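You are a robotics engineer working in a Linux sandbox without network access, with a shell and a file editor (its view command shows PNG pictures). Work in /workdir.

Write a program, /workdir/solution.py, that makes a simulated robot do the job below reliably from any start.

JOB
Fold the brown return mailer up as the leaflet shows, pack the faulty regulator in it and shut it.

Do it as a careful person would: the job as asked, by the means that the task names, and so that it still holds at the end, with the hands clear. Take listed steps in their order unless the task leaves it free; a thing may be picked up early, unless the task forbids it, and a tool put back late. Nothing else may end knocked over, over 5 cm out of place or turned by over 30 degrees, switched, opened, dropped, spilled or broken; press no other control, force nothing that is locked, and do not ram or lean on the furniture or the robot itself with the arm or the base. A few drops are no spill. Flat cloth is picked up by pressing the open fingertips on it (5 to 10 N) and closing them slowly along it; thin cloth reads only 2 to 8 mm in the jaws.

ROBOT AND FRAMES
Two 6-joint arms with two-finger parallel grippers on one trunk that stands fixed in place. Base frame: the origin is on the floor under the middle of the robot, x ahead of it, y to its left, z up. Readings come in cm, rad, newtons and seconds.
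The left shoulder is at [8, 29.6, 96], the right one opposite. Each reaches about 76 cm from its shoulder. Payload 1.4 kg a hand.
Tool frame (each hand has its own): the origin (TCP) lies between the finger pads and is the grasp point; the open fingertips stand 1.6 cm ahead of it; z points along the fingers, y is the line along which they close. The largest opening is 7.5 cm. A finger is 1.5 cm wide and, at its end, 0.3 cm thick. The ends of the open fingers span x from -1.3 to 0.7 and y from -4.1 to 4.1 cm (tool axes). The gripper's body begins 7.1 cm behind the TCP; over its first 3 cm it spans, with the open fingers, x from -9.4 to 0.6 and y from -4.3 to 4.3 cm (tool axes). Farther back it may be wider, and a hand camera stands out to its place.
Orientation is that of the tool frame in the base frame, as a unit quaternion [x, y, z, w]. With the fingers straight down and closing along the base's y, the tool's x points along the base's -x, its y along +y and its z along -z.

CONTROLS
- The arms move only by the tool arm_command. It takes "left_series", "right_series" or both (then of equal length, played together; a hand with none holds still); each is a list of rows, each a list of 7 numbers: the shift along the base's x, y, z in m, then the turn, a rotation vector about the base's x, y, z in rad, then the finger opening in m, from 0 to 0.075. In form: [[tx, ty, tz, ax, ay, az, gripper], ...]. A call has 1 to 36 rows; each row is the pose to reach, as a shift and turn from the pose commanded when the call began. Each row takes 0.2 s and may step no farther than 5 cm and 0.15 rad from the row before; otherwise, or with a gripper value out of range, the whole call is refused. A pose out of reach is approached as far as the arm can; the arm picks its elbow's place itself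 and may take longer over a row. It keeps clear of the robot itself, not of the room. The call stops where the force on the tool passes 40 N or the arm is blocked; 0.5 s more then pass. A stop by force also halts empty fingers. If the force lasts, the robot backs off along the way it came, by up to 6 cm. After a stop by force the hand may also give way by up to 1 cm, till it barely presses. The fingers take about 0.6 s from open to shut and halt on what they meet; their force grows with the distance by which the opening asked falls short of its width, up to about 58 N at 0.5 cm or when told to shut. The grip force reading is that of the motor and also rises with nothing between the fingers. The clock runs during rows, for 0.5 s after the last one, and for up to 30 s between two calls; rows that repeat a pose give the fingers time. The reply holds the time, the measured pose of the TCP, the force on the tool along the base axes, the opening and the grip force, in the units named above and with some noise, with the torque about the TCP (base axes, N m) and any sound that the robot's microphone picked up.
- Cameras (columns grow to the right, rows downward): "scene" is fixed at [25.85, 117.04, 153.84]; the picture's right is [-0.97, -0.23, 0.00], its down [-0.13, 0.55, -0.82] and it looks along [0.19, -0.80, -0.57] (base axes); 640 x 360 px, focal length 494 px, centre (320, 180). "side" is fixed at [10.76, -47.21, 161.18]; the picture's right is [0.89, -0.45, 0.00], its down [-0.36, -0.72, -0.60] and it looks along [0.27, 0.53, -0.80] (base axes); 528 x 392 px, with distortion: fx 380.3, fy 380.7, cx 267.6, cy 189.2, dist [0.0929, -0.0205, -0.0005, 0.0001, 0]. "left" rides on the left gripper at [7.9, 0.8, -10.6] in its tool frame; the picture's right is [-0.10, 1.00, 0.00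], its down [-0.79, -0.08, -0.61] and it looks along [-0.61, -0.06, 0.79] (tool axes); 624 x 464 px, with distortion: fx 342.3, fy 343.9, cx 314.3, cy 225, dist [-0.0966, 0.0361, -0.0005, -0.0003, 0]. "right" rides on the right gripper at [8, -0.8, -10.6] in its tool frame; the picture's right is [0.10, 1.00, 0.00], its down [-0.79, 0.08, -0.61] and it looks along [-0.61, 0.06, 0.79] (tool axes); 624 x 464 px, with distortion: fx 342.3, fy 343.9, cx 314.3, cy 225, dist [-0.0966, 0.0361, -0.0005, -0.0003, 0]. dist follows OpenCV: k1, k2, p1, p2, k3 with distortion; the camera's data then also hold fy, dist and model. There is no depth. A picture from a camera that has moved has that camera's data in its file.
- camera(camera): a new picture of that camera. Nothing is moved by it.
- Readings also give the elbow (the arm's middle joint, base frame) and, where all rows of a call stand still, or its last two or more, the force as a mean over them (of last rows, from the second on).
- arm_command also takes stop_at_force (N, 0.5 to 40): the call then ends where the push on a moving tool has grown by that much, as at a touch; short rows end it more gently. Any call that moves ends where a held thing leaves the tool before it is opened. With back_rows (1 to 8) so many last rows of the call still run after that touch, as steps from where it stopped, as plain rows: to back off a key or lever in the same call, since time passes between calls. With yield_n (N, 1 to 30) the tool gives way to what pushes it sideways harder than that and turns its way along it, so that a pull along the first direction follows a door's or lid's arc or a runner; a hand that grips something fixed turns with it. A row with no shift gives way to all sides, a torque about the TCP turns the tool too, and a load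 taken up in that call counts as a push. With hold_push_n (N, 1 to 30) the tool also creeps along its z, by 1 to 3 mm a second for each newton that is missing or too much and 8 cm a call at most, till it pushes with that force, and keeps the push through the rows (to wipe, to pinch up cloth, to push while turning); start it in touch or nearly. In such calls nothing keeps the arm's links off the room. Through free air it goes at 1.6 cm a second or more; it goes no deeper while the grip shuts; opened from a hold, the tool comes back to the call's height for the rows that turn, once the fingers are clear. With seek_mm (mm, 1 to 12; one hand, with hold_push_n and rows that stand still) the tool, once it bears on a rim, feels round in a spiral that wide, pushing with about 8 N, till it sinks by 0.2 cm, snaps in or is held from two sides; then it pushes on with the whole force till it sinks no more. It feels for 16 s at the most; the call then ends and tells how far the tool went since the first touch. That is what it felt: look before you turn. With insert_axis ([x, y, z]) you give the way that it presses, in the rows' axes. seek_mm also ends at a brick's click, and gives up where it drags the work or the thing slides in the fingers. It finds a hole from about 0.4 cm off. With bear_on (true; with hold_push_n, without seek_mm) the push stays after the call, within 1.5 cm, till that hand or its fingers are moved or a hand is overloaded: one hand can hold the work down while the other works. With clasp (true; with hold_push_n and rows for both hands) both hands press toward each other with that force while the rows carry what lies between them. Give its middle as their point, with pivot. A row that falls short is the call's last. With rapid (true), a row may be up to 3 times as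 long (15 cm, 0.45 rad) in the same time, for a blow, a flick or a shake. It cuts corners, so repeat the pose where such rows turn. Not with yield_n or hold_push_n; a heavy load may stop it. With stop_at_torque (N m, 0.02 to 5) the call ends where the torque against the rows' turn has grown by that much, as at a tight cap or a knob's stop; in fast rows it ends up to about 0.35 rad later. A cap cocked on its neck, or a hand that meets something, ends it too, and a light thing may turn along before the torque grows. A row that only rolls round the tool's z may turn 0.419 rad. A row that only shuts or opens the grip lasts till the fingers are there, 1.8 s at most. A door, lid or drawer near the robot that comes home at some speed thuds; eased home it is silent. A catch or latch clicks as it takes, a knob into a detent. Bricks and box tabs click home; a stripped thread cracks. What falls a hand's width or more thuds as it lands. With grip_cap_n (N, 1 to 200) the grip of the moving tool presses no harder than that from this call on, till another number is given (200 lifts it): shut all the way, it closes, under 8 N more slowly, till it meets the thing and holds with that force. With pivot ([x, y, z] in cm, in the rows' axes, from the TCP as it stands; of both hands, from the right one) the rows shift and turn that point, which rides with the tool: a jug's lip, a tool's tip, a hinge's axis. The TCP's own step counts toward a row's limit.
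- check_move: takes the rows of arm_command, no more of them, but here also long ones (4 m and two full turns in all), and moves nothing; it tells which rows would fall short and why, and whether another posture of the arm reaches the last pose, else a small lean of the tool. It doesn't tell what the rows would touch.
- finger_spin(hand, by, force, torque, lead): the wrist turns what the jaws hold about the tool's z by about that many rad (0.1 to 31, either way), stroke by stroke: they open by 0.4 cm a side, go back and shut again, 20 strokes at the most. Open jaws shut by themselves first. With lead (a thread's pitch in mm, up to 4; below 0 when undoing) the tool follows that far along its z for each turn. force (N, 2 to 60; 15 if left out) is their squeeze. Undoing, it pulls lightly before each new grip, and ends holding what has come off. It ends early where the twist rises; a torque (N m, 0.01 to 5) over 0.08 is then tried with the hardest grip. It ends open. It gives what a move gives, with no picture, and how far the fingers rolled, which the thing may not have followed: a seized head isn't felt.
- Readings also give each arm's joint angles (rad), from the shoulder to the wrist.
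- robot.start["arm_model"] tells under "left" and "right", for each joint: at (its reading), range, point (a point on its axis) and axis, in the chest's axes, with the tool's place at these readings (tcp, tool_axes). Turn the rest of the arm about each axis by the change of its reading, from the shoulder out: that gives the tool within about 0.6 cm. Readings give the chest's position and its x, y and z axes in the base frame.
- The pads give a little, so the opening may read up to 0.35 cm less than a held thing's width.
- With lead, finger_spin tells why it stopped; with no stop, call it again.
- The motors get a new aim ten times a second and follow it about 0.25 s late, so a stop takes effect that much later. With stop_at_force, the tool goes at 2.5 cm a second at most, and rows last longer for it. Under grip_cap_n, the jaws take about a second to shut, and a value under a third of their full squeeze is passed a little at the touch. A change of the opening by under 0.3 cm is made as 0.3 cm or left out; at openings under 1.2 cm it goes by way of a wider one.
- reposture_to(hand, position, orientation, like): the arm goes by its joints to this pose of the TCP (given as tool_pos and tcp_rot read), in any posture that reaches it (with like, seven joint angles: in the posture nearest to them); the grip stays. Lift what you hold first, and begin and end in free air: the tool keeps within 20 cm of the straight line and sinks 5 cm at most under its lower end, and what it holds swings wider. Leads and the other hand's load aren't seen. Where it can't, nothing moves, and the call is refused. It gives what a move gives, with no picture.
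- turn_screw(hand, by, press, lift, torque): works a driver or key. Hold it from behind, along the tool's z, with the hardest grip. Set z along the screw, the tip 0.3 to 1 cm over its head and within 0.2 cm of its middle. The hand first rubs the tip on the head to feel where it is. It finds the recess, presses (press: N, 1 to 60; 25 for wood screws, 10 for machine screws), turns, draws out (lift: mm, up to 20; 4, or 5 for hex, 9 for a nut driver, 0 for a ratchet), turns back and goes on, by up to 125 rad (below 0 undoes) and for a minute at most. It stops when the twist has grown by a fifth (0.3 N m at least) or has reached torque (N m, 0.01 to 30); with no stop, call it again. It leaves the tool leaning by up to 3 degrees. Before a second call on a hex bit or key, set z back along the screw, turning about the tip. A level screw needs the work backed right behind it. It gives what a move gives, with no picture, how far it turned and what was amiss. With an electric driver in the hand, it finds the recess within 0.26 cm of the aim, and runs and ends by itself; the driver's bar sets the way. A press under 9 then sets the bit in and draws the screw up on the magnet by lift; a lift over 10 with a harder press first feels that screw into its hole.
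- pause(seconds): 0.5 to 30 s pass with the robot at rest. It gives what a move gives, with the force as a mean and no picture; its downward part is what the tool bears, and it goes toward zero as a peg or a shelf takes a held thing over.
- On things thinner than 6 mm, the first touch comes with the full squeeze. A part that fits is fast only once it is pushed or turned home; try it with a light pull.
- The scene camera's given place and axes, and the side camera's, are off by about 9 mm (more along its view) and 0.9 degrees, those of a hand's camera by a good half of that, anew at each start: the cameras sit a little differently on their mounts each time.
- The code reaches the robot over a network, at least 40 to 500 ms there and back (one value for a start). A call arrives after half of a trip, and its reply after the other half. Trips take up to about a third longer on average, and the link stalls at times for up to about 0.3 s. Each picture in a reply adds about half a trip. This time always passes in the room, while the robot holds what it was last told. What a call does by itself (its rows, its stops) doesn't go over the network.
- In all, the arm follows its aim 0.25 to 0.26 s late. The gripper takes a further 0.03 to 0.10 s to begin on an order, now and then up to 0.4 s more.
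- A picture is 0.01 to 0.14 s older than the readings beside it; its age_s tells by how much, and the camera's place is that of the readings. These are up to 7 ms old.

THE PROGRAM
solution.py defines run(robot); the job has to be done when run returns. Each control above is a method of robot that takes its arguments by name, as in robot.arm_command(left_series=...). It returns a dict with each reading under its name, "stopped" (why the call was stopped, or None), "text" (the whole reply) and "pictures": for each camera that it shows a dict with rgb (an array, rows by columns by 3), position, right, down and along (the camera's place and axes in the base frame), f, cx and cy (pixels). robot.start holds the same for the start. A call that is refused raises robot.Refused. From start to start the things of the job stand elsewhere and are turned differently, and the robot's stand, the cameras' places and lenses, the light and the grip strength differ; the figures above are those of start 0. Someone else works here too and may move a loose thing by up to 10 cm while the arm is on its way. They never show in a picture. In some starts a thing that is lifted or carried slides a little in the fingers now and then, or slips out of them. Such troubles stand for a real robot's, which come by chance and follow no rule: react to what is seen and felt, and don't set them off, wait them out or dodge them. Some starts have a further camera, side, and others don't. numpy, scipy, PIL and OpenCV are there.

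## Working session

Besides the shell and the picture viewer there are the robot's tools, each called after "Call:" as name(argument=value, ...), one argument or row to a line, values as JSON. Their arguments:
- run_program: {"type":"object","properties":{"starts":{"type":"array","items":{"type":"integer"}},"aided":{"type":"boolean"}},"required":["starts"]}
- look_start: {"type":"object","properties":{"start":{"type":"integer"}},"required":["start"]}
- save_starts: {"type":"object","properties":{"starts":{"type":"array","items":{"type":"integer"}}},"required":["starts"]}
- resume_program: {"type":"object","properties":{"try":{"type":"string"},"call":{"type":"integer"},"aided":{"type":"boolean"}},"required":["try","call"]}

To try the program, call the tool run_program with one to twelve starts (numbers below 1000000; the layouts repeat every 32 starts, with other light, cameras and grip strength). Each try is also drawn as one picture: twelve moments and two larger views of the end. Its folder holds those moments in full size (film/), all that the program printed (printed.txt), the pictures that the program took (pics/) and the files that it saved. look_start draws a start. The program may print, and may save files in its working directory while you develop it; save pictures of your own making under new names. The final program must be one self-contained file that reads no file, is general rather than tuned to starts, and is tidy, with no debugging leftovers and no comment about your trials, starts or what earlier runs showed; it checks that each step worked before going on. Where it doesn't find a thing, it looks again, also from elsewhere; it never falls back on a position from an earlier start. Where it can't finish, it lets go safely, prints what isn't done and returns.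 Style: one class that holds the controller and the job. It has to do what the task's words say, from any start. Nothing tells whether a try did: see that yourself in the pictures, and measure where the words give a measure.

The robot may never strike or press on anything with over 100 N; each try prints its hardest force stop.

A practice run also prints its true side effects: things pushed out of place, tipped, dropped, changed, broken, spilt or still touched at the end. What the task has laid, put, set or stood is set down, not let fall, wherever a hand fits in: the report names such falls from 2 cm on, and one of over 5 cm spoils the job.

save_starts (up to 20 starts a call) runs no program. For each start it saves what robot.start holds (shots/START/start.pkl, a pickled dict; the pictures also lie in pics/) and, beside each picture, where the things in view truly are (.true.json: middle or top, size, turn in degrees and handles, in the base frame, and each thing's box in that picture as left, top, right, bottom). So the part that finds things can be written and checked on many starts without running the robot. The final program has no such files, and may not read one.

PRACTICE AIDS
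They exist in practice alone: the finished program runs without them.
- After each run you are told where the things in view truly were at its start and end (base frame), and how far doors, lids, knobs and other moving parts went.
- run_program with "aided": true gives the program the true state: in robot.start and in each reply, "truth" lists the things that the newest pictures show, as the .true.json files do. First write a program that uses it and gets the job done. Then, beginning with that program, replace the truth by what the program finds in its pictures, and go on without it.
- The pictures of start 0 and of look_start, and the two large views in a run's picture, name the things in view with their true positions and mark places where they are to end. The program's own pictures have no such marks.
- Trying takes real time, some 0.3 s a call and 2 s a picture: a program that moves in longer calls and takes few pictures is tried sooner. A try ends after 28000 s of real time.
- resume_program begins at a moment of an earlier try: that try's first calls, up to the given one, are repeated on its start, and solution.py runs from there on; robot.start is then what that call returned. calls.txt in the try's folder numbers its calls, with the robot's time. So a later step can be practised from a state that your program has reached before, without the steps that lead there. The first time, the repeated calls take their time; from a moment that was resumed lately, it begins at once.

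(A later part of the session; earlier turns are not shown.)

```bash
cd /workdir && cat src/job.py
```

```text
SIDE = {'L': -1, 'R': 1}
WORKER = {'L': 'left', 'R': 'right'}
ATTEMPTS = 4
# Corners of the two shut fingertips.
BLADE = np.array([(-1.5, -0.45, 0.3), (-1.5, 0.45, 0.3), (0.6, -0.45, 0.3), (0.6, 0.45, 0.3), (0.6, 0, 1.6), (-0.8, 0, 1.6)])
OUTLINE = RIM_POINT[~RIM_FOLD][::3, :2]
STAND_SCALE = np.array([1, 1, 15.])
TRAY_HALF, CLEAR_DEPTH = np.array([8, 6.5]), 41
# Swing, pitch, roll and distance of the views that tell how an arm misreads itself.
CALIBRATION_VIEWS = ((0, 10, 0, 36), (35, 15, 15, 26), (-35, 20, -20, 24), (0, 35, 0, 24))
SEARCH_PLACES = ((48, -20), (48, 0), (48, 24), (56, -34), (38, -34), (48, 42), (60, 10))


def finger(side, opening):
    """The end of the pad on this side of the tool."""
    return TIP + (0, side * opening / 2, 0)


def backed_off(pose, by):
    return pose._replace(place=pose.place - by * pose.turn[:, 2], push=np.zeros(3))


def shifted(pose, *by):
    return pose._replace(place=pose.place + by)


def change_of(begin, end):
    """From one stand (x, y, turn) to another, turning the shorter way."""
    return np.r_[end[:2] - begin[:2], rad(wrap(deg(end[2] - begin[2])))]


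class Job:
    # ---- the job

    def do_job(self):
        try:
            self.achieve('finding the blank and the regulator', self.survey)
            self.achieve('laying the blank out', self.lay_out)
            self.achieve('measuring the arms against the blank', lambda: self.calibrate(CALIBRATION_VIEWS))
            self.fold('tuck', 11, 9, self.peel_tuck)
            self.fold('back', 35, 28, self.raise_back_wall)
            self.fold('back', 80, 70, self.fold_back_wall)
            self.fold('front', 48, 42, self.raise_front_wall)
            for side in 'RL':
                for wall in ('front', 'back'):
                    self.fold(wall + 'ear' + side, 80, 65, self.fold_ear, wall, side)
            for side in 'RL':
                self.clicks = 0
                self.achieve('rolling in a side wall', lambda: self.lock_side(side), lambda: self.locked(side),
                             ['outer' + side, 'top' + side, 'inner' + side])
            self.achieve('packing the regulator', self.pack, self.packed)
            self.fold('tuck', 58, 50, self.fold_tuck)
            for side in 'RL':
                self.fold('wing' + side, 25, 20, self.start_wing, side)
                self.fold('wing' + side, 86, 78, self.fold_wing, side)
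            self.fold('lid', 85, 82, self.shut_lid)
            print('The regulator is packed and the mailer is shut.')
        except Unfinished as task:
            print(f'Not done: {task}, and all that comes after it.')
        self.withdraw()

    def achieve(self, task, work, done=None, creases=()):
        """Work until it is done; after a hitch, get clear and take stock of the mailer and of these creases."""
        upset = False
        print('==', self.stage, task, self.n)  # DEV
        for self.attempt in range(ATTEMPTS):
            try:
                if upset:
                    self.withdraw()
                    self.find_mailer(creases)
                    upset = False
                self.before = self.x.copy()
                if not (done and done()):
                    work()
                if not done or done():
                    return
                print('   not yet', task, [round(self.angle(name)) for name in creases])  # DEV
            except (Hitch, self.robot.Refused) as hitch:
                print(f'Trouble while {task}: {hitch}')
                self.trouble()  # DEV
                upset = True
        raise Unfinished(task)

    def fold(self, name, wanted, least, work, *arguments):
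        """Work a crease until it rests at the wanted angle; with each attempt a smaller one will do."""
        self.achieve(f'folding the crease "{name}"', lambda: work(*arguments),
                     lambda: self.angle(name) >= np.interp(self.attempt, [0, ATTEMPTS - 1], [wanted, least]), [name])

    def withdraw(self):
        """Let go of everything and park both hands."""
        for hand in sorted(HANDS, key=lambda hand: hand == self.holder):
            for step in (self.release, self.park):
                try:
                    step(hand)
                except (Hitch, self.robot.Refused) as hitch:
                    print(f'Trouble while withdrawing the {hand} hand: {hitch}')

    # ---- the mailer's frame: x along the floor, y toward the lid, z up from the table

    def angle(self, name):
        return deg(self.x[crease(name)])

    def locked(self, side):
        return 'outer' + side in self.fixed

    def panel(self, name, **angles):
        """Turn and shift from the flat blank to a panel in the mailer's frame, if these creases stood so."""
        x = self.x.copy()
        x[POSE] = 0, 0, CARD / 2, 0, 0, 0
        for panel, angle in angles.items():
            x[crease(panel)] = rad(angle)
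        R, t = panel_frames(x)
        return R[PANEL[name]], t[PANEL[name]]

    def on_panel(self, name, point, **angles):
        R, t = self.panel(name, **angles)
        return R @ point + t

    def placed(self, poses, stand=None):
        """Poses from the mailer's frame into the base frame."""
        x, y, yaw = self.x[STAND] if stand is None else stand
        frame = rotv(yaw * UP)
        return [pose._replace(place=vec(x, y, TABLE) + frame @ pose.place, turn=frame @ pose.turn, push=frame @ pose.push)
                for pose in poses]

    def at(self, *point):
        return vec(*self.x[:2], TABLE) + rotv(self.x[5] * UP) @ point

    def off(self, stand):
        return np.linalg.norm(change_of(self.x[STAND], stand) * STAND_SCALE)

    # ---- finding things

    def survey(self):
        pics = [self.develop(camera, pic) for camera, pic in self.reply['pictures'].items()] if self.attempt == 0 else []
        if pics:
            stand, score = max((self.search(pic, vec(46, 15, 0), 20, 180) for pic in pics), key=lambda found: found[1])
            print('  start', stand * (1, 1, 57.3), score)  # DEV
            self.expect(STAND, stand, (4, 4, rad(8)))
            for pic in pics:
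                self.note_table_edge(pic)
        self.find_mailer()
        self.calibrate(CALIBRATION_VIEWS[:3])
        self.find_regulator()
        self.tray = self.regulator
        corners = stood(self.tray, TRAY_HALF * lattice([-1, 1], [-1, 1]))
        self.obstacles['tray'] = vec(*corners.min(0), TABLE), vec(*corners.max(0), TABLE + 1.4)
        self.obstacles['back of the table'] = vec(self.edge + CLEAR_DEPTH + 3, -60, TABLE), vec(150, 60, TABLE + 26)
        self.park('right')

    def find_mailer(self, creases=()):
        """Look for the mailer, first where it was and then all over the table; these creases may or may not have been folded."""
        cases = [{name: deg(x[crease(name)]) for name in creases} for x in (self.x, self.before)][:1 + bool(creases)]
        for place in [self.at(0, 4, 0)[:2], *SEARCH_PLACES]:
            for hand in HANDS[::1 if place[1] > 0 else -1]:
                try:
                    pic = self.look_from_afar(hand, vec(*place, TABLE + 2), 38)
                except Hitch:
                    continue
                found = any(self.update(pic, guesses, *around) for around in ((14, 40), (24, 180)) for guesses in cases)
                self.compare(hand, cases[0])  # DEV
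                self.park(hand)
                if found:
                    return
        raise Hitch('the mailer is not to be seen')

    def calibrate(self, views):
        for hand in HANDS:
            for swing, pitch, roll, distance in views:
                try:
                    pic = self.look_from_afar(hand, self.at(0, 3, 0), distance, swing, pitch, roll)
                except Hitch:
                    continue
                self.seat_camera(hand, pic)
                if self.update(pic, {}, 12, 24, touched=False):
                    self.note_table_edge(pic)
                self.compare(hand, {})  # DEV
            self.park(hand)

    def find_regulator(self):
        """Look for the regulator, first where it was and then all over the table, and again from close above."""
        for place in ([] if self.regulator is None else [self.regulator[:2]]) + list(SEARCH_PLACES):
            hand = 'right' if place[1] < 30 else 'left'
            try:
                pic = self.look_from_afar(hand, vec(*place, TABLE + 2), 36)
                self.note_table_edge(pic)
                found = self.find_label(pic)
                if found is not None:
                    found = self.find_label(self.look_from_afar(hand, vec(*found[:2], LABEL_HEIGHT), 22, pitch=-8))
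            except Hitch:
                continue
            if found is not None:
                self.regulator = found
                self.obstacles['regulator'] = vec(*found[:2] - 4, TABLE), vec(*found[:2] + 4, TABLE + 3.8)
                self.compare_regulator()  # DEV
                return
        raise Hitch('the regulator is not to be seen')

    def overview(self, hand, target=(0, 2, 5), **guesses):
        found = self.update(self.look_from_afar(hand, self.at(*target), 32), guesses, 6, 16)
        self.compare(hand, guesses)  # DEV
        if not found:
            raise Hitch('the mailer is not as expected')

    # ---- common moves

    def approach(self, hand, make, moving=None, pinch=False, **options):
        """Go to the first of the poses and look, again if the mailer has moved; give the commands for the rest."""
        for _ in range(3):
            stand = self.x[STAND]
            self.travel(hand, self.plan(hand, self.placed(make()), moving, pinch)[0], **options)
            self.look(hand)
            if self.off(stand) < 1.5:
                return self.plan(hand, self.placed(make()), moving, pinch)[1:]
            self.loosen(STAND, vec(1.5, 1.5, rad(4)))
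        raise Hitch('the mailer keeps moving')

    def park(self, hand):
        place, heading = (vec(30, 48, 96), 30) if hand == 'left' else (vec(30, -42, 97), -15)
        if np.linalg.norm(self.read(hand)[0] - place) > 4:
            self.travel(hand, (place, down(heading, 15), None))

    def lift_off(self, hand, by=7):
        """Take a pressing hand off the card, opening it so that nothing clings to the fingertips."""
        (p, R), opening = self.read(hand), max(self.opening[hand], 2)
        self.move(hand, (p + 0.3 * UP, R, None), *[(p + 1.6 * UP, R, opening)] * 3, (p + 1.6 * UP - by * R[:, 2], R, opening), step=1.5)

    def release(self, hand):
        """Open the fingers a little and draw them back, if they are at the work."""
        (p, R), width = self.read(hand), self.reply[hand + '_width']
        if self.clearance(hand, self.joints(hand)[None], width)[0] < 2:
            opening = min(max(width + 1.5, 3.2), 7.5)
            self.move(hand, (p, R, None), *[(p, R, opening)] * 3, (p - 8 * R[:, 2], R, opening), step=2, grip_cap_n=200)
        if hand == self.holder:
            self.holder = None
            self.look(hand, front=90 if any(map(self.locked, SIDE)) else 62)

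    # ---- where the work is done

    def room(self, stands, points):
        """For each stand, how far these points of the flat blank keep from the tray and from the back of the table."""
        places = stood(stands, points)
        beyond = np.abs((places - self.tray[:2]) @ rotv(self.tray[2] * UP)[:2, :2]) - TRAY_HALF
        tray = np.linalg.norm(np.maximum(beyond, 0), axis=-1) + np.minimum(beyond.max(-1), 0)
        return np.minimum(tray, self.edge + CLEAR_DEPTH - places[..., 0]).min(-1)

    def first_stand(self):
        """Where the long walls are raised: the lid to the left."""
        y = np.arange(15, 30)
        stands = np.c_[np.full(len(y), max(np.clip(self.edge + 17, 38, 43), self.edge + 10)), y, rad(y - 12)]
        return stands[np.minimum(self.room(stands, OUTLINE), 5).argmax()]

    def second_stand(self):
        """Where the rest is done: the front wall toward the robot, as near the middle as the tray allows."""
        y = np.arange(11, 30)
        x = np.maximum(np.interp(y, [12, 24], [42, 39.5]), self.edge + 7.5)
        stands = np.c_[x, y, rad(-84 - 1.3 * (x - 42))]
        if self.locked('R'):
            room = self.room(stands, OUTLINE[(OUTLINE[:, 1] < 10) & (OUTLINE[:, 0] < 12)])
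        else:
            room = self.room(np.linspace(self.first_stand(), stands, 8), OUTLINE[OUTLINE[:, 1] < 6]).min(0)
        return stands[np.minimum(room, 1.5).argmax()]

    def lay_out(self, within=2.2):
        goal = self.first_stand()
        print('  goal', goal, self.second_stand(), 'edge', self.edge)  # DEV
        for _ in range(16):
            if self.off(goal) < within + self.attempt:
                return
            self.drag(self.next_stroke(goal))
        raise Hitch('the blank does not follow')

    def next_stroke(self, goal):
        """The first leg of the shortest way to the goal that keeps the blank on the table, within reach and clear of things."""
        start = self.x[STAND]
        short = change_of(start, goal)
        changes = np.array([short, short - (0, 0, np.sign(short[2]) * 2 * np.pi)])
        way, share, x, y = lattice([0, 1], np.linspace(0, 1, 5), np.arange(-12, 13, 3), np.arange(-12, 13, 3)).T
        whole = changes[way.astype(int)]
        first = whole * share[:, None] + np.c_[x, y, 0 * x]
        stands = start + np.concatenate([np.linspace(0, first, 8), np.linspace(first, whole, 8)])
        middles = stood(stands, np.array([[0, 4.5]]))[..., 0, :]
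        faults = (np.maximum(2 - self.room(stands, OUTLINE), 0) + np.maximum(self.edge + 10 - middles[..., 0], 0)
                  + np.maximum(np.linalg.norm(middles - (8, 0), axis=-1) - 46, 0) * 0.2)
        lengths = np.linalg.norm(np.array([first, whole - first]) * STAND_SCALE, axis=-1)
        cost = 0.98 * lengths[0] + lengths[1] + 8 * (faults.reshape(2, 8, -1).mean(1) * lengths).sum(0) / 10
        return first[np.where((lengths[0] > 2.5) | (lengths[1] < 0.01), cost, np.inf).argmin()]

    def pressing_pose(self, hand, place, height=0.0, force=0.0):
        """Shut fingers on the flat card, leaning the more the farther it is from the shoulder."""
        out = place - self.arm[hand]['point'][0, :2]
        pitch = np.interp(np.linalg.norm(out), [42, 50, 58], [12, 20, 30])
        return Pose(vec(*place, TABLE + CARD + height), down(deg(np.arctan2(out[1], out[0])), pitch),
                    point=vec(0.6, 0, 1.6), push=-force * UP)

    def finger_paths(self, change):
        """The share of this change that one stroke can make, and the path of each hand's fingertip."""
        stand, spots = self.x[STAND], lattice(np.arange(-20, 21, 1.5), np.arange(-10, 27, 1.5))
        spots = spots[inland(spots) > 1.6]
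        for share in (1.4, 1.2, 1, 0.8, 0.65, 0.5, 0.4, 0.3, 0.2, 0.1):
            paths = stood(stand + np.outer(np.linspace(0, share, 10), change), spots)
            slipped = stood(stand + np.outer(np.linspace(0, share, 10), change) / 2, spots)
            slipped = (slipped - stand[:2]) @ rotv(stand[2] * UP)[:2, :2]
< truncated lines 304-546 >
...    begin, end = pose(self.angle('back'), 2), pose(88, 2)
            return [backed_off(begin, 8), begin, pose(self.angle('back')), pose(95), end, backed_off(end, 8)]
        way = self.approach(hand, poses, 'back')
        self.move(hand, *way[:-2], step=1.5)
        self.wait(5)
        self.move(hand, *way[-2:], step=2)
        self.expect(crease('back'), rad(90), rad(2))

    def lock_side(self, side):
        """A side wall holds once both its tabs have clicked into the floor."""
        if self.clicks < 2:
            self.roll_in(side)
        if self.clicks:
            self.press_ridge(side)
        if self.clicks >= 2 - self.attempt // 2:
            self.fixed += [name + side for name in ('outer', 'top', 'inner', 'frontear', 'backear')]

    def roll_in(self, side):
        """Get under a side, raise it, roll its inner wall over the ears and stroke that down till the tabs click."""
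        hand, holder, s = WORKER[side], other_hand(WORKER[side]), SIDE[side]
        outer, top, inner = (name + side for name in ('outer', 'top', 'inner'))

        def pose(a, bend, opening=0.0, force=3.0, behind=0.0, reach=3.0):
            R, t = self.panel(inner, **{outer: a, top: max(bend - 20, 0) / 2, inner: bend - max(bend - 20, 0) / 2})
            place = R @ (s * (15.305 + reach), -1.3, -CARD / 2 - behind) + t
            lean = np.interp(a + bend, [50, 110, 180, 225], [48, 22, 18, 0])
            return Pose(np.maximum(place, (-99, -99, 1.2)), down(90, 24, s * lean), opening, finger(s, opening), force * R[:, 2])

        def behind_outer(a, behind=0.0):
            place = self.on_panel(outer, (s * 12.8, -1.3, -CARD / 2 - behind), **{outer: a})
            return Pose(np.maximum(place, (-99, -99, 1.2)), down(90, 24, s * 45), 6.0, finger(-s, 6.0))

        def astride(opening, height, force=0.0):
            return Pose(vec(s * (9.45 - opening / 2), -1.3, height), down(90, 24, 0), opening, push=-force * UP)

        def poses():
            rest, bend = self.angle(outer), max(self.angle(top) + self.angle(inner), 0)
            if bend > 70:
                way = [shifted(behind_outer(rest, 1), 2 * s, 0, 6), behind_outer(rest, 1), *map(behind_outer, np.linspace(rest, 90, 6))]
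            else:
                begin = Pose(self.on_panel(inner, (s * 22, -1.3, 0)) * (1, 1, 0) + 1.2 * UP, down(90, 24, s * 48))
                way = [shifted(begin, 0, 0, 4), begin, shifted(begin, -s * 2.7, 0, 0)]
                way += [pose(a, bend + 7 * min(a / 15, 1), np.interp(a, [50, 90], [0, 3]), 1.5,
                             np.interp(a, [0, 30], [1.5, 0.3]), np.interp(a, [20, 60], [4, 3])) for a in np.linspace(np.clip(rest, 12, 85), 90, 15)]
            way += [pose(90, b, np.interp(b, [20, 60], [3, 4.2]), 4, 0.2, np.interp(b, [90, 135], [3, 3.8]))
                    for b in np.linspace(np.clip(bend + 10, 35, 120), 135, 11)]
            way += [astride(*step) for step in ((3.7, 2.2), (3.2, 1.5), (2.7, 1.1), (2.3, 1.1), (1.9, 1.2), (1.5, 1.3), (0.8, 1.3))]
            return way + [astride(1.5, 3), astride(0.8, 3)] + [astride(0.8, *step) for step in ((2.2, 12), (1.6, 13), (1.1, 14))]
        self.hold_front(holder)
        if not self.fixed:
            self.square_back_wall(side)
        way = self.approach(hand, poses, outer)
        way, (raised, pinch, *slide) = way[:-5], way[-5:]
        if self.angle(outer) < 15:
            held = *self.aim[holder], None
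            self.go({holder: [self.tipped(holder, (-s * 9.3, 0, 0), (0, -s, 0), 7.5)], hand: [way.pop(0)]}, step=1)
            self.move(hand, way.pop(0), step=1)
            self.move(holder, held, step=0.5)
        self.move(hand, *way[:-6])
        self.wait(20)
        self.peek(hand)  # DEV
        self.move(hand, *way[-6:], way[-1], way[-1])
        self.peek(hand)  # DEV
        for name in (outer, top, inner):
            self.expect(crease(name), rad(90), rad(3))
        for opening in (0.8, 0.7, 0.9, 0.75):
            if self.clicks < 2:
                self.move(hand, (*self.read(hand), 1.5), (None, None, 1.5), raised, *[(*pinch[:2], opening)] * 4)
            for command in slide:
                if self.clicks < 2:
                    self.move(hand, (*command[:2], opening), step=0.2)
                    self.peek(hand)  # DEV
        self.release(hand)
        if not self.clicks:
            self.overview(hand, (s * 8, 0, 3), **{outer: 53, top: 55, inner: 65})

    def press_ridge(self, side):
        """Press a side wall home, so that its top is flat for the lid to lie on."""
        hand, touch = WORKER[side], Pose(vec(SIDE[side] * 8.75, 0, 5.6), down(90, 24, 0), push=-3 * UP)
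        poses = [backed_off(touch, 5), backed_off(touch, 1), touch, touch, *[touch._replace(push=-(18 + 3 * self.attempt) * UP)] * 3]
        self.move(hand, *self.approach(hand, lambda: poses, 'outer' + side), step=0.6)
        self.wait(10)
        self.peek(hand)  # DEV
        self.lift_off(hand)

    # ---- packing

    def regulator_in_mailer(self):
        x, y, turn = change_of(self.x[STAND], self.regulator)
        return np.r_[vec(x, y) @ rotv(self.x[5] * UP)[:2, :2], wrap(2 * deg(turn)) / 2]

    def packed(self):
        return (np.abs(self.regulator_in_mailer() - (0, 0.4, 0)) < (1.8, 1.9, 35)).all()

    def regulator_grips(self, hand):
        """Poses for taking the regulator across its round body and for setting it down, chosen for their reach."""
        def rating(grips):
            take, put = grips
            poses = [take, backed_off(take, 6), *self.placed([put, shifted(put, 0, -1, 6.5)])]
            q, margin = self.inverse(hand, np.array([p.place - p.turn @ TIP for p in poses]), np.array([p.turn for p in poses]))
            hand_gap, wrist_gap = (self.clearance(hand, q[2:], 6.5, skip).min() for skip in (FINGER_ENDS, WHOLE_HAND))
            return min(margin.min(), 0.3) + 0.15 * min(hand_gap, 1) + 0.06 * min(wrist_gap, 3)
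        return max(((Pose(vec(*self.regulator[:2], TABLE + 1.3), down(deg(self.regulator[2]) + turned + skew, pitch), 7.5),
                     Pose(vec(0, -0.3, 1.17), down(180 + skew, pitch)))
                    for turned, skew, pitch in lattice([0, 180], [-25, -12, 0, 12, 25], [20, 30, 40])), key=rating)

    def pack(self, hand='right'):
        self.withdraw()
        self.overview(hand)
        self.find_regulator()
        if self.packed():
            return
        for _ in range(3):
            take, put = self.regulator_grips(hand)
            self.travel(hand, self.plan(hand, [shifted(take, 0, 0, 8)], None, True)[0])
            found = self.find_label(self.picture(hand))
            print('   label', found, self.regulator)  # DEV
            if found is not None and np.linalg.norm(found[:2] - self.regulator[:2]) < 1.2:
                break
            self.find_regulator()
        else:
            raise Hitch('the regulator keeps moving')
        del self.obstacles['regulator']
        over = shifted(put, 0, -1, 6.5)
        outside = [over._replace(place=vec(17, -1.3, height)) for height in (4.3, 7.7)] + [over]
        inside = (np.abs(self.regulator_in_mailer()[:2]) < (9, 5.6)).all()
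        poses = [shifted(take, 0, 0, height) for height in (3, 0)] + [shifted(take, 0, 0, 1 if inside else 3)._replace(opening=0)]
        poses += self.placed(([] if inside else outside) + [shifted(put, 0, 0, 2), put._replace(push=-4 * UP), over])
        near, at, *way, laid, clear = self.plan(hand, poses, None, True)
        self.move(hand, near, at, at, step=1.5)
        self.move(hand, *[(None, None, 0)] * 4)
        print('   grip', self.reply[hand + '_width'])  # DEV
        if not 4.5 < self.reply[hand + '_width'] < 5.6:
            raise Hitch('the fingers did not take the regulator by its body')
        self.move(hand, *way, carrying=True, step=2.5, turn=0.1)
        self.peek(hand)  # DEV
        self.move(hand, laid, laid, step=0.6, carrying=True)
        p, R = self.read(hand)
        self.move(hand, *[(p, R, 6.6)] * 4, (p + 2 * UP, R, 6.6), (*clear[:2], 6.6), step=1.5)
        self.regulator = self.x[STAND]
        self.find_regulator()
        del self.obstacles['regulator']

    # ---- the lid

    def flap_grip(self, side, name, point, pitch, a, out=0.0, opening=0.0):
        """One of the lid's flaps between the fingers, which come from the side."""
        s, (R, t) = SIDE[side], self.panel(name, **{name: a})
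        turn = R @ self.panel(name, back=90, lid=0, **{name: 0})[0].T @ down(90 + s * 90, pitch)
        return backed_off(Pose(R @ (s * point[0], point[1], 0) + t, turn, opening), out)

    def fold_tuck(self, side='R', turned=84):
        """Turn the flap in a pinch as far as the wrist goes, then press it on with the outer finger."""
        hand, s, peak = WORKER[side], SIDE[side], 122 + 4 * self.attempt

        def grip(*where):
            return self.flap_grip(side, 'tuck', (4.5, 24.7), 80, *where)

        def press(a, opening=3.2, force=0.0):
            R, t = self.panel('tuck', tuck=a)
            return Pose(R @ (s * 5.5, 24.8, -CARD / 2) + t, grip(turned).turn, opening, vec(0.7, -s * opening / 2, 0.6), force * R[:, 2])

        def poses():
            rest = min(self.angle('tuck'), turned)
            way = [grip(rest, out, opening) for out, opening in ((8, 4), (4, 4), (0, 4), (0, 0), (0, 0), (0, 0))]
            way += [grip(a)._replace(push=vec(0, 2, -2)) for a in np.linspace(rest + 8, turned, 8)]
            way += [press(turned + 2 * opening, opening, 8) for opening in np.linspace(1.2, 3.2, 5)]
            way += [press(a, force=8) for a in np.linspace(turned + 12, peak, 6)]
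            return way + [press(108, force=5), press(90, force=3), press(60), backed_off(press(60), 6)]
        self.hold_front(other_hand(hand), 45)
        way = self.approach(hand, poses, 'lid', True)
        self.move(hand, *way[:5], step=2)
        self.check_pinch(hand)
        self.move(hand, *way[5:-4], step=2)
        self.insist(hand, *self.placed([press(peak)]))
        self.wait(8)
        self.peek(hand)  # DEV
        self.move(hand, *way[-4:], step=2)
        self.overview(hand, (0, 3, 12), tuck=68, lid=self.angle('lid'))

    def start_wing(self, side, peak=72):
        hand, name = WORKER[side], 'wing' + side

        def grip(*where):
            return self.flap_grip(side, name, (10.0, 16.6), 60, *where)

        def poses():
            rest = max(self.angle(name), 15)
            way = [grip(rest, out, opening) for out, opening in ((8, 4.5), (4, 4.5), (0, 4.5), (0, 0), (0, 0), (0, 0))]
            way += [grip(a) for a in np.r_[np.linspace(rest, peak, 8), np.linspace(peak, 38, 5)]]
            return way + [grip(38, 0, 3)] * 3 + [grip(38, 6, 3)]
        self.hold_front(other_hand(hand), 35)
        way = self.approach(hand, poses, 'lid', True)
        self.move(hand, *way[:5], step=2)
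        self.check_pinch(hand)
        self.move(hand, *way[5:], step=2)
        self.look(hand, **{name: 35}, lid=self.angle('lid'))

    def fold_wing(self, side):
        """Slide the open fingers over wing and lid from the side, so that one finger backs the lid."""
        hand, s, name, peak = WORKER[side], SIDE[side], 'wing' + side, 154 + 3 * self.attempt
        turn = down(90 + s * 90, 70)

        def pose(a, behind=0.0, slack=0.0, force=0.0):
            R, t = self.panel(name, **{name: a})
            lid, origin = self.panel('lid')
            place = R @ (s * np.interp(a, [95, 125], [11.1, 11.7]), 16.0, -CARD / 2 - behind) + t
            opening = min((place - origin) @ lid[:, 2] + CARD / 2 + slack, 7.5)
            return Pose(place, turn, opening, vec(0.3, s * opening / 2, 1.6), force * R[:, 2] * (1, a < 90, 1))

        def poses():
            rest = self.angle(name)
            begin, end = pose(rest, 0.8, 2.5), pose(75, 0, 1.5)
            way = [backed_off(begin, 5), begin]
            way += [pose(a, 0, np.interp(a, [45, 90, 105, 135], [2, 1.2, 1.1, 0]), np.interp(a - rest, [0, 35], [2, 6]))
                    for a in np.linspace(rest, peak, 24)]
            return way + [pose(130, 0, 0.4), pose(105, 0, 1), end, backed_off(end, 6)]
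        self.hold_front(other_hand(hand), 35)
        way = self.approach(hand, poses, 'lid')
        self.move(hand, *way[:-4])
        self.wait(10)
        self.peek(hand)  # DEV
        self.move(hand, *way[-4:])
        self.overview(hand, (s * 6, 3, 10), **{name: 90}, lid=self.angle('lid'))

    def back_stop(self, side):
        """Set the fingers on the table behind the mailer, to keep it from sliding."""
        hand, s = WORKER[side], SIDE[side]
        touch = Pose(vec(s * 5.5, 6.5, 0), down(90 + s * 5, 3, s * 48), push=-4 * UP)
        away = shifted(touch, 0, 1, 1)._replace(push=0 * UP)
        way = self.approach(hand, lambda: [backed_off(away, 8), away, touch, touch, touch._replace(push=-22 * UP)], 'back')
        self.move(hand, *way, step=1)

    def shut_lid(self, side='L', x=4.5):
        """Swing the lid down, one finger on it and the other guiding the tuck in behind the front wall."""
        hand, s = WORKER[side], SIDE[side]

        def pose(lid, tuck, lean, slack=0.0, above=0.0):
            turn = down(90 + s * 90, 20, -s * lean)
            R, t = self.panel('lid', lid=lid)
            front, closing = self.on_panel('tuck', (x, 25.1, -CARD / 2), lid=lid, tuck=tuck), -s * turn[:, 1]
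            opening = min(((R @ (x, 21.92, -CARD / 2) + t - front) @ R[:, 2]) / (closing @ R[:, 2]) + slack, 7.5)
            return Pose(front + above * UP, turn, opening, finger(s, opening))

        def on_lid(a, lean, force):
            return Pose(self.on_panel('lid', (x, 19.6, -CARD / 2), lid=a), down(90 + s * 90, 20, -s * lean), 5.0, finger(-s, 5.0), -force * UP)

        def poses():
            lid, tuck = self.angle('lid'), self.angle('tuck')
            way = [pose(lid, tuck, 0, 1.5, 4), pose(lid, tuck, 0, 1.5), pose(lid + 3, 82, 0, 1.2), pose(lid + 6, 92, 0, 0.8)]
            way += [pose(a, np.interp(a, [6, 30, 55, 67, 74], [92, 102, 113, 113, 106]), np.interp(a, [0, 30, 67], [0, 5, 38]),
                         np.interp(a, [6, 20], [0.8, 0])) for a in np.linspace(lid + 10, 74, 17)]
            if lid > 66:
                way = [shifted(on_lid(lid, 30, 0), 0, 0, 5)]
            return way + [on_lid(*step) for step in ((75, 30, 2), (78, 20, 4), (82, 10, 5), (86, 3, 6), (90, 0, 8), (91, 0, 12))]
        self.withdraw()
        self.back_stop('R' if side == 'L' else 'L')
        way = self.approach(hand, poses, 'lid')
        self.move(hand, *way[:-9], step=1.5); self.peek(hand); self.move(hand, *way[-9:-6], step=1.5); self.peek(hand); way = way[-6:]  # DEV
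        self.move(hand, *way, step=1.5)
        self.wait(10)
        self.peek(hand)  # DEV
        self.expect(crease('lid'), rad(90), rad(3))
        self.expect(crease('tuck'), rad(90), rad(1))
        for each in (hand, other_hand(hand)):
            self.lift_off(each)
        self.park(other_hand(hand))
        self.wait(10)
        self.overview(hand, lid=90)
```

```bash
cd /workdir && sed -n 304,546p src/job.py
```

```text
            usable = (inland(slipped).min(0) > 1.2) & (paths[..., 0].min(0) > self.edge + 2)
            reach = [np.linalg.norm(paths - self.arm[hand]['point'][0, :2], axis=-1) for hand in HANDS]
            left, right = (np.flatnonzero(usable & (far.max(0) < 57) & (far.min(0) > 27)) for far in reach)
            apart = np.linalg.norm(spots[left, None] - spots[right], axis=-1)
            abreast = (paths[..., 1][:, left, None] - paths[..., 1][:, None, right]).min(0)
            score = np.minimum(apart, 24) + 0.2 * np.minimum(abreast, 20) - 0.1 * (reach[0].max(0)[left, None] + reach[1].max(0)[right])
            score[(apart < 17) | (abreast < 10)] = -np.inf
            if score.size and np.isfinite(score.max()):
                i, j = np.unravel_index(score.argmax(), score.shape)
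                return change * share, {'left': paths[:, left[i]], 'right': paths[:, right[j]]}
        middle = self.at(0, 4.5, 0)[:2]
        change = np.r_[5 * unit((self.edge + 10, 10) - middle), 0]
        return change, {'left' if middle[1] > 0 else 'right': np.linspace(middle, middle + change[:2], 10)}

    def drag(self, change, force=7):
        """One stroke with fingertips pressed on the blank, which follows about two thirds of the way."""
        stand, (change, paths), ways = self.x[STAND], self.finger_paths(change), {}
        print('  drag', change * (1, 1, 57.3), *(path[0] for path in paths.values()))  # DEV
        self.withdraw()
        for hand, path in paths.items():
            poses = [self.pressing_pose(hand, path[0], height, push) for height, push in ((5, 0), (0.8, 0), (0, 4), (0, force))]
            poses += [self.pressing_pose(hand, place, 0, force) for place in path[1:]]
            ways[hand] = self.plan(hand, poses + [self.pressing_pose(hand, path[-1], height) for height in (0.8, 5)], 'floor')
        for hand, way in ways.items():
            self.travel(hand, way.pop(0))
        self.look(hand)
        if self.off(stand) > 1.5:
            return
        self.go({hand: way[:-2] for hand, way in ways.items()}, step=1.5)
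        self.go({hand: [way[-2], *[(*way[-2][:2], 2)] * 3, (*way[-1][:2], 2)] for hand, way in ways.items()}, step=2)
        self.expect(STAND, stand + 0.67 * change, (2, 2, rad(8)))
        for hand in HANDS:
            self.park(hand)
        self.overview('left', (0, 4, 0))

    # ---- front and back walls

    def peel_tuck(self, hand='left', upto=48):
        """Pin the lid just inside the crease with one finger and curl the flap up with the other."""
        squeeze, press = 12 + self.attempt, -25 * UP

        def pose(roll, opening, height=0.0, push=0 * UP, span=5.7):
            return Pose(vec(-3, 20.92, CARD + height), down(0, 12, roll), opening, vec(0.5, -span / 2 - 0.1, 1.6), push)
        poses = [pose(-3, 6.6, 3, span=6.6), pose(-3.5, 6.6, 0, -5 * UP, 6.6), pose(-3.5, 6.6, 0, press)]
        poses += [pose(roll, 4.3, 0, press - (0, (squeeze - 9) * (roll >= 0), 0)) for roll in np.r_[-3.5, 0, 2, 4, np.linspace(8, upto, 8)]]
        poses += [pose(upto, 7.5, 0, -5 * UP, 7.5), pose(upto, 7.5, 1, span=7.5), pose(upto / 2, 7.5, 7, span=7.5)]
        self.lay_out(6)
        touch, pin, pinch, *way = self.approach(hand, lambda: poses, 'tuck', grip_cap_n=squeeze)
        self.move(hand, touch, touch, pin, step=0.6)
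        self.move(hand, *[pinch] * 6)
        self.move(hand, *way[:-3], *[way[-4]] * 8)
        self.peek(hand)  # DEV
        self.move(hand, *way[-3:], step=1.5, grip_cap_n=200)
        self.look(hand, tuck=self.angle('tuck') + 18)

    def pin_floor(self, hand, place, turn, force=18):
        touch = Pose(vec(*place, CARD), turn, push=-4 * UP)
        above, *way = self.approach(hand, lambda: [backed_off(touch, 8), backed_off(touch, 1), touch, touch, touch._replace(push=-force * UP)])
        self.move(hand, above, step=2)
        self.move(hand, *way, step=0.6)

    def behind_back_wall(self, a, radius=4.45, lean=55, force=0.0):
        """The shut fingers so far from the wall's crease, behind the wall or the lid that prolongs it."""
        R, t = self.panel('back', back=a)
        return Pose(R @ (-3, 5.645 + radius, -np.interp(a, [120, 170], [0.5, 0.2])) + t, down(0, 15, -lean), push=force * R[:, 2])

    def push_back_wall(self, poses, pinned, ending, seconds, **guesses):
        """With the floor pinned at this y, lead the left hand through the poses, resting before the last few."""
        worker, holder = HANDS
        self.approach(worker, poses, 'back')
        stand = self.x[STAND]
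        self.pin_floor(holder, (-1, pinned), down(0, 20, 55))
        if self.off(stand) > 2:
            raise Hitch('the mailer has moved')
        way = self.plan(worker, self.placed(poses()), 'back')[1:]
        self.move(worker, *way[:-ending], step=1.5)
        self.wait(seconds)
        self.peek(worker)  # DEV
        self.move(worker, *way[-ending:])
        self.expect(crease('back'), rad(guesses['back']), rad(5))
        self.lift_off(holder)
        self.park(holder)
        self.overview(worker, (0, 5, 8), **guesses)

    def raise_back_wall(self):
        """Lift the lid by its tuck and reach in under it, so that the wall's crease gives and not the lid's."""
        def poses():
            edge = self.on_panel('tuck', (-3, 26.6, 0))[1]
            way = [Pose(vec(-3, edge + ahead, height), down(0, 15, -45)) for ahead, height in ((3, 5), (1.2, 1.3), (-0.3, 0.5))]
            steps = [(9, 19.6, 45), (17, 19.3, 50), (25, 18.9, 58), (33, 18, 66), (33, 14.6, 68), (32, 11.3, 68), (31, 8.5, 68)]
            steps += [(a, np.interp(a, [30, 90], [8.5, 7]), np.interp(a, [40, 100], [68, 54]), 3) for a in np.arange(36, 112, 5)]
            steps += [(95, 7, 56), (80, 7, 60), (65, 7.5, 64), (50, 8, 66), (35, 10, 66)]
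            return way + [self.behind_back_wall(*step) for step in steps]
        if self.angle('back') + self.angle('lid') < 10:
            self.lay_out(6)
        self.push_back_wall(poses, 0.5, 5, 8, back=60, lid=10, tuck=self.angle('tuck'))

    def fold_back_wall(self):
        """Swing wall and lid far over and keep them there, so that they spring back to upright."""
        def poses():
            steps = [(a, np.interp(a, [60, 110], [7, 4.45]), np.interp(a, [40, 70, 110, 150], [65, 58, 50, 30]),
                      np.interp(a, [60, 115, 150], [0, 5, 10])) for a in np.arange(156, min(self.angle('back'), 90) - 12, -5)[::-1]]
            steps += [(a, 4.45, lean) for a, lean in ((148, 33), (138, 39), (125, 45), (110, 52), (95, 55), (80, 55))]
            way = [self.behind_back_wall(*step) for step in steps]
            return [shifted(way[0], 0, 5, 1), *way, Pose(vec(-3, 14, 6), down(0, 15, -55))]
        self.push_back_wall(poses, -4, 7, 25, back=89, lid=0, tuck=self.angle('tuck'), backearL=-30, backearR=-30)

    def front_grip(self, hand, a, pitch, reach=2.0, opening=0.0, press=0.0):
        """The front wall between the fingers, the hand leaning to its own side."""
        s = -1 if hand == 'left' else 1
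        R, t = self.panel('front', front=a)
        turn = R @ self.panel('front', front=90)[0].T @ down(90 + s * 90, pitch)
        return Pose(R @ (s * 3.5, -5.645 - reach, 0) + t, turn, opening, push=-press * UP)

    def check_pinch(self, hand):
        print('   pinch', self.reply[hand + '_width'])  # DEV
        if not 0.08 < self.reply[hand + '_width'] < 1.2:
            raise Hitch('the fingers did not take the card')

    def carried(self, pose, goal):
        """The poses by which a hand that holds the mailer so lifts it to another stand."""
        change = change_of(self.x[STAND], goal)
        change[:2] = change[:2] @ rotv(self.x[5] * UP)[:2, :2]
        lifted = [self.placed([shifted(pose, 0, 0, 0.8)], share * change)[0] for share in np.linspace(0, 1, 14)]
        return [shifted(pose, 0, 0, -TABLE) for pose in lifted + self.placed([pose], change)]

    def hold_tuck(self, hand):
        """Pinch the top of the upright lid, and take the mailer back to its first stand if it has strayed."""
        goal = self.first_stand()

        def poses():
            way = [self.flap_grip('L', 'tuck', (2, 24), 15, self.angle('tuck'), out, opening)
                   for out, opening in ((8, 5), (4, 5), (0, 5), (0, 0), (0, 0), (0, 0))]
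            return way + (self.carried(way[-1], goal) if self.off(goal) > 3.5 else [])
        way = self.approach(hand, poses, 'floor', True)
        self.move(hand, *way[:5], step=1.5)
        self.check_pinch(hand)
        if way[5:]:
            self.expect(STAND, goal, (0.7, 0.7, rad(3)))
            self.move(hand, *way[5:], step=1.5, turn=0.08, carrying=True)

    def tipped(self, holder, pivot, axis, angle, lift=0.3):
        """The holder's command that tips the mailer about this line on the table."""
        (p, R), turn = self.aim[holder], rotv(rad(angle) * rotv(self.x[5] * UP) @ axis)
        return self.at(*pivot) + turn @ (p - self.at(*pivot)) + lift * UP, turn @ R, None

    def raise_front_wall(self):
        """Tip the mailer back by its lid, slide one finger under the front wall, pinch that and turn it past upright."""
        holder, hand = HANDS

        def pose(a, reach=2.3, opening=0.0, press=0.0):
            return self.front_grip('left', a, 32, reach, opening, press)

        def poses():
            pinch = pose(40)
            low = pinch._replace(place=vec(-3.5, -8.6, 1.0), opening=6.5, point=finger(-1, 6.5))
            way = [shifted(low, 0, -4.5, 4), shifted(low, 0, -4, 0.2), low]
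            way += [Pose(low.place + (pinch.place - low.place) * k, low.turn, 6.5 * (1 - k), finger(-1, 6.5 * (1 - k))) for k in np.linspace(0.2, 1, 5)]
            way += [pinch] * 3 + [pose(a, press=5) for a in np.linspace(45, 98, 9)]
            return way + [pose(a) for a in (90, 75, 60)] + [pose(60, opening=3.5)] * 3 + [pose(60, 9, 3.5)]
        self.hold_tuck(holder)
        outside, under, *way = self.approach(hand, poses, 'front', True)
        held = *self.aim[holder], None
        self.go({holder: [self.tipped(holder, (0, 5.8, 0), (-1, 0, 0), (26 + 2 * self.attempt) * (self.angle('front') < 20), 0.6)], hand: [outside]}, step=1)
        self.move(hand, under, step=1)
        self.peek(hand)  # DEV
        self.move(holder, held, step=1)
        self.release(holder)
        self.move(hand, *way[:-16], step=1.5)
        self.check_pinch(hand)
        self.park(holder)
        self.move(hand, *way[-16:-7], step=1.5)
        self.wait(12)
        self.peek(hand)  # DEV
        self.move(hand, *way[-7:], step=1.5)
        self.look(hand, front=57)

    def hold_front(self, hand, pitch=25):
        """Pinch the front wall, set it upright and press the mailer on the table at its second stand."""
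        if self.holder == hand:
            return
        self.release(other_hand(hand))
        self.park(other_hand(hand))
        goal = self.second_stand()

        def poses():
            rest, wide = max(self.angle('front'), 62), np.interp(self.angle('front'), [45, 58, 85], [5.2, 4, 3.2])
            way = [self.front_grip(hand, rest, pitch, *grip) for grip in ((10, wide), (6, wide), (2, wide), (2, 0), (2, 0), (2, 0))]
            way += [self.front_grip(hand, a, pitch, press=press) for a, press in zip(np.linspace(rest, 91, 5), np.linspace(4, 14, 5))]
            if self.off(goal) < 3:
                return way
            moved = self.carried(self.front_grip(hand, 91, pitch), goal)
            return way[:-2] + moved + [moved[-1]._replace(push=way[-1].push)]
        way = self.approach(hand, poses, 'front' if self.off(goal) < 3 else 'floor', True)
        self.move(hand, *way[:5], step=1.5)
        self.check_pinch(hand)
        self.holder = hand
        if self.off(goal) >= 3:
            self.expect(STAND, goal, (0.7, 0.7, rad(3)))
        self.expect(crease('front'), rad(91), rad(2))
        self.move(hand, *way[5:], step=1.5, turn=0.08, carrying=True)
        self.overview(other_hand(hand))

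    # ---- ears and side walls

    def fold_ear(self, wall, side):
        hand, s, name = WORKER[side], SIDE[side], wall + 'ear' + side

        def pose(a, behind=0.0):
            R, t = self.panel(name, **{name: a})
            if wall == 'front':
                turn = down(90, 20, s * np.interp(a, [30, 120], [40, 30]))
            else:
                turn = down(90 - s * np.interp(a, [0, 90], [0, 25]), np.interp(a, [-30, 20, 110, 145], [5, 5, 3, 15]), s * 54)
            offset = ((BLADE - TIP) @ turn.T @ R[:, 2]).max() + CARD / 2 + behind
            return Pose(R @ (s * 12.7, -7.7 if wall == 'front' else 7.7, -offset) + t, turn, push=2 * R[:, 2])

        def poses():
            rest = self.angle(name)
            begin, end = pose(rest, 1.5), pose(70)
            if wall == 'back' and rest < 20:
                begin = pose(rest)._replace(place=self.on_panel(name, (s * 14.1, 7.7, 0)) + (-1.5 * s, 2, 0))
                rest = max(rest, 0)
            way = map(pose, np.linspace(rest, 152 + 3 * self.attempt, 14))
            return [backed_off(begin, 4), begin, *way, pose(115), pose(90), end, backed_off(end, 6)]
        self.hold_front(other_hand(hand))
        way = self.approach(hand, poses, name)
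        self.move(hand, *way[:-4])
        self.wait(8)
        self.peek(hand)  # DEV
        self.move(hand, *way[-4:])
        self.look(hand, **{name: 90}, **({'back': self.angle('back')} if wall == 'back' else {}))

    def square_back_wall(self, side):
        """Nudge the back wall upright, with one finger behind the lid's wing."""
        hand, s = WORKER[side], SIDE[side]

        def pose(a, behind=0.0):
            place = self.on_panel('wing' + side, (s * 8.8, 16, -CARD / 2 - behind), back=a)
            return Pose(place, down(90 + s * 90, 60), 6.0, finger(-s, 6.0))

        def poses():
            begin, end = pose(self.angle('back'), 2), pose(88, 2)
```

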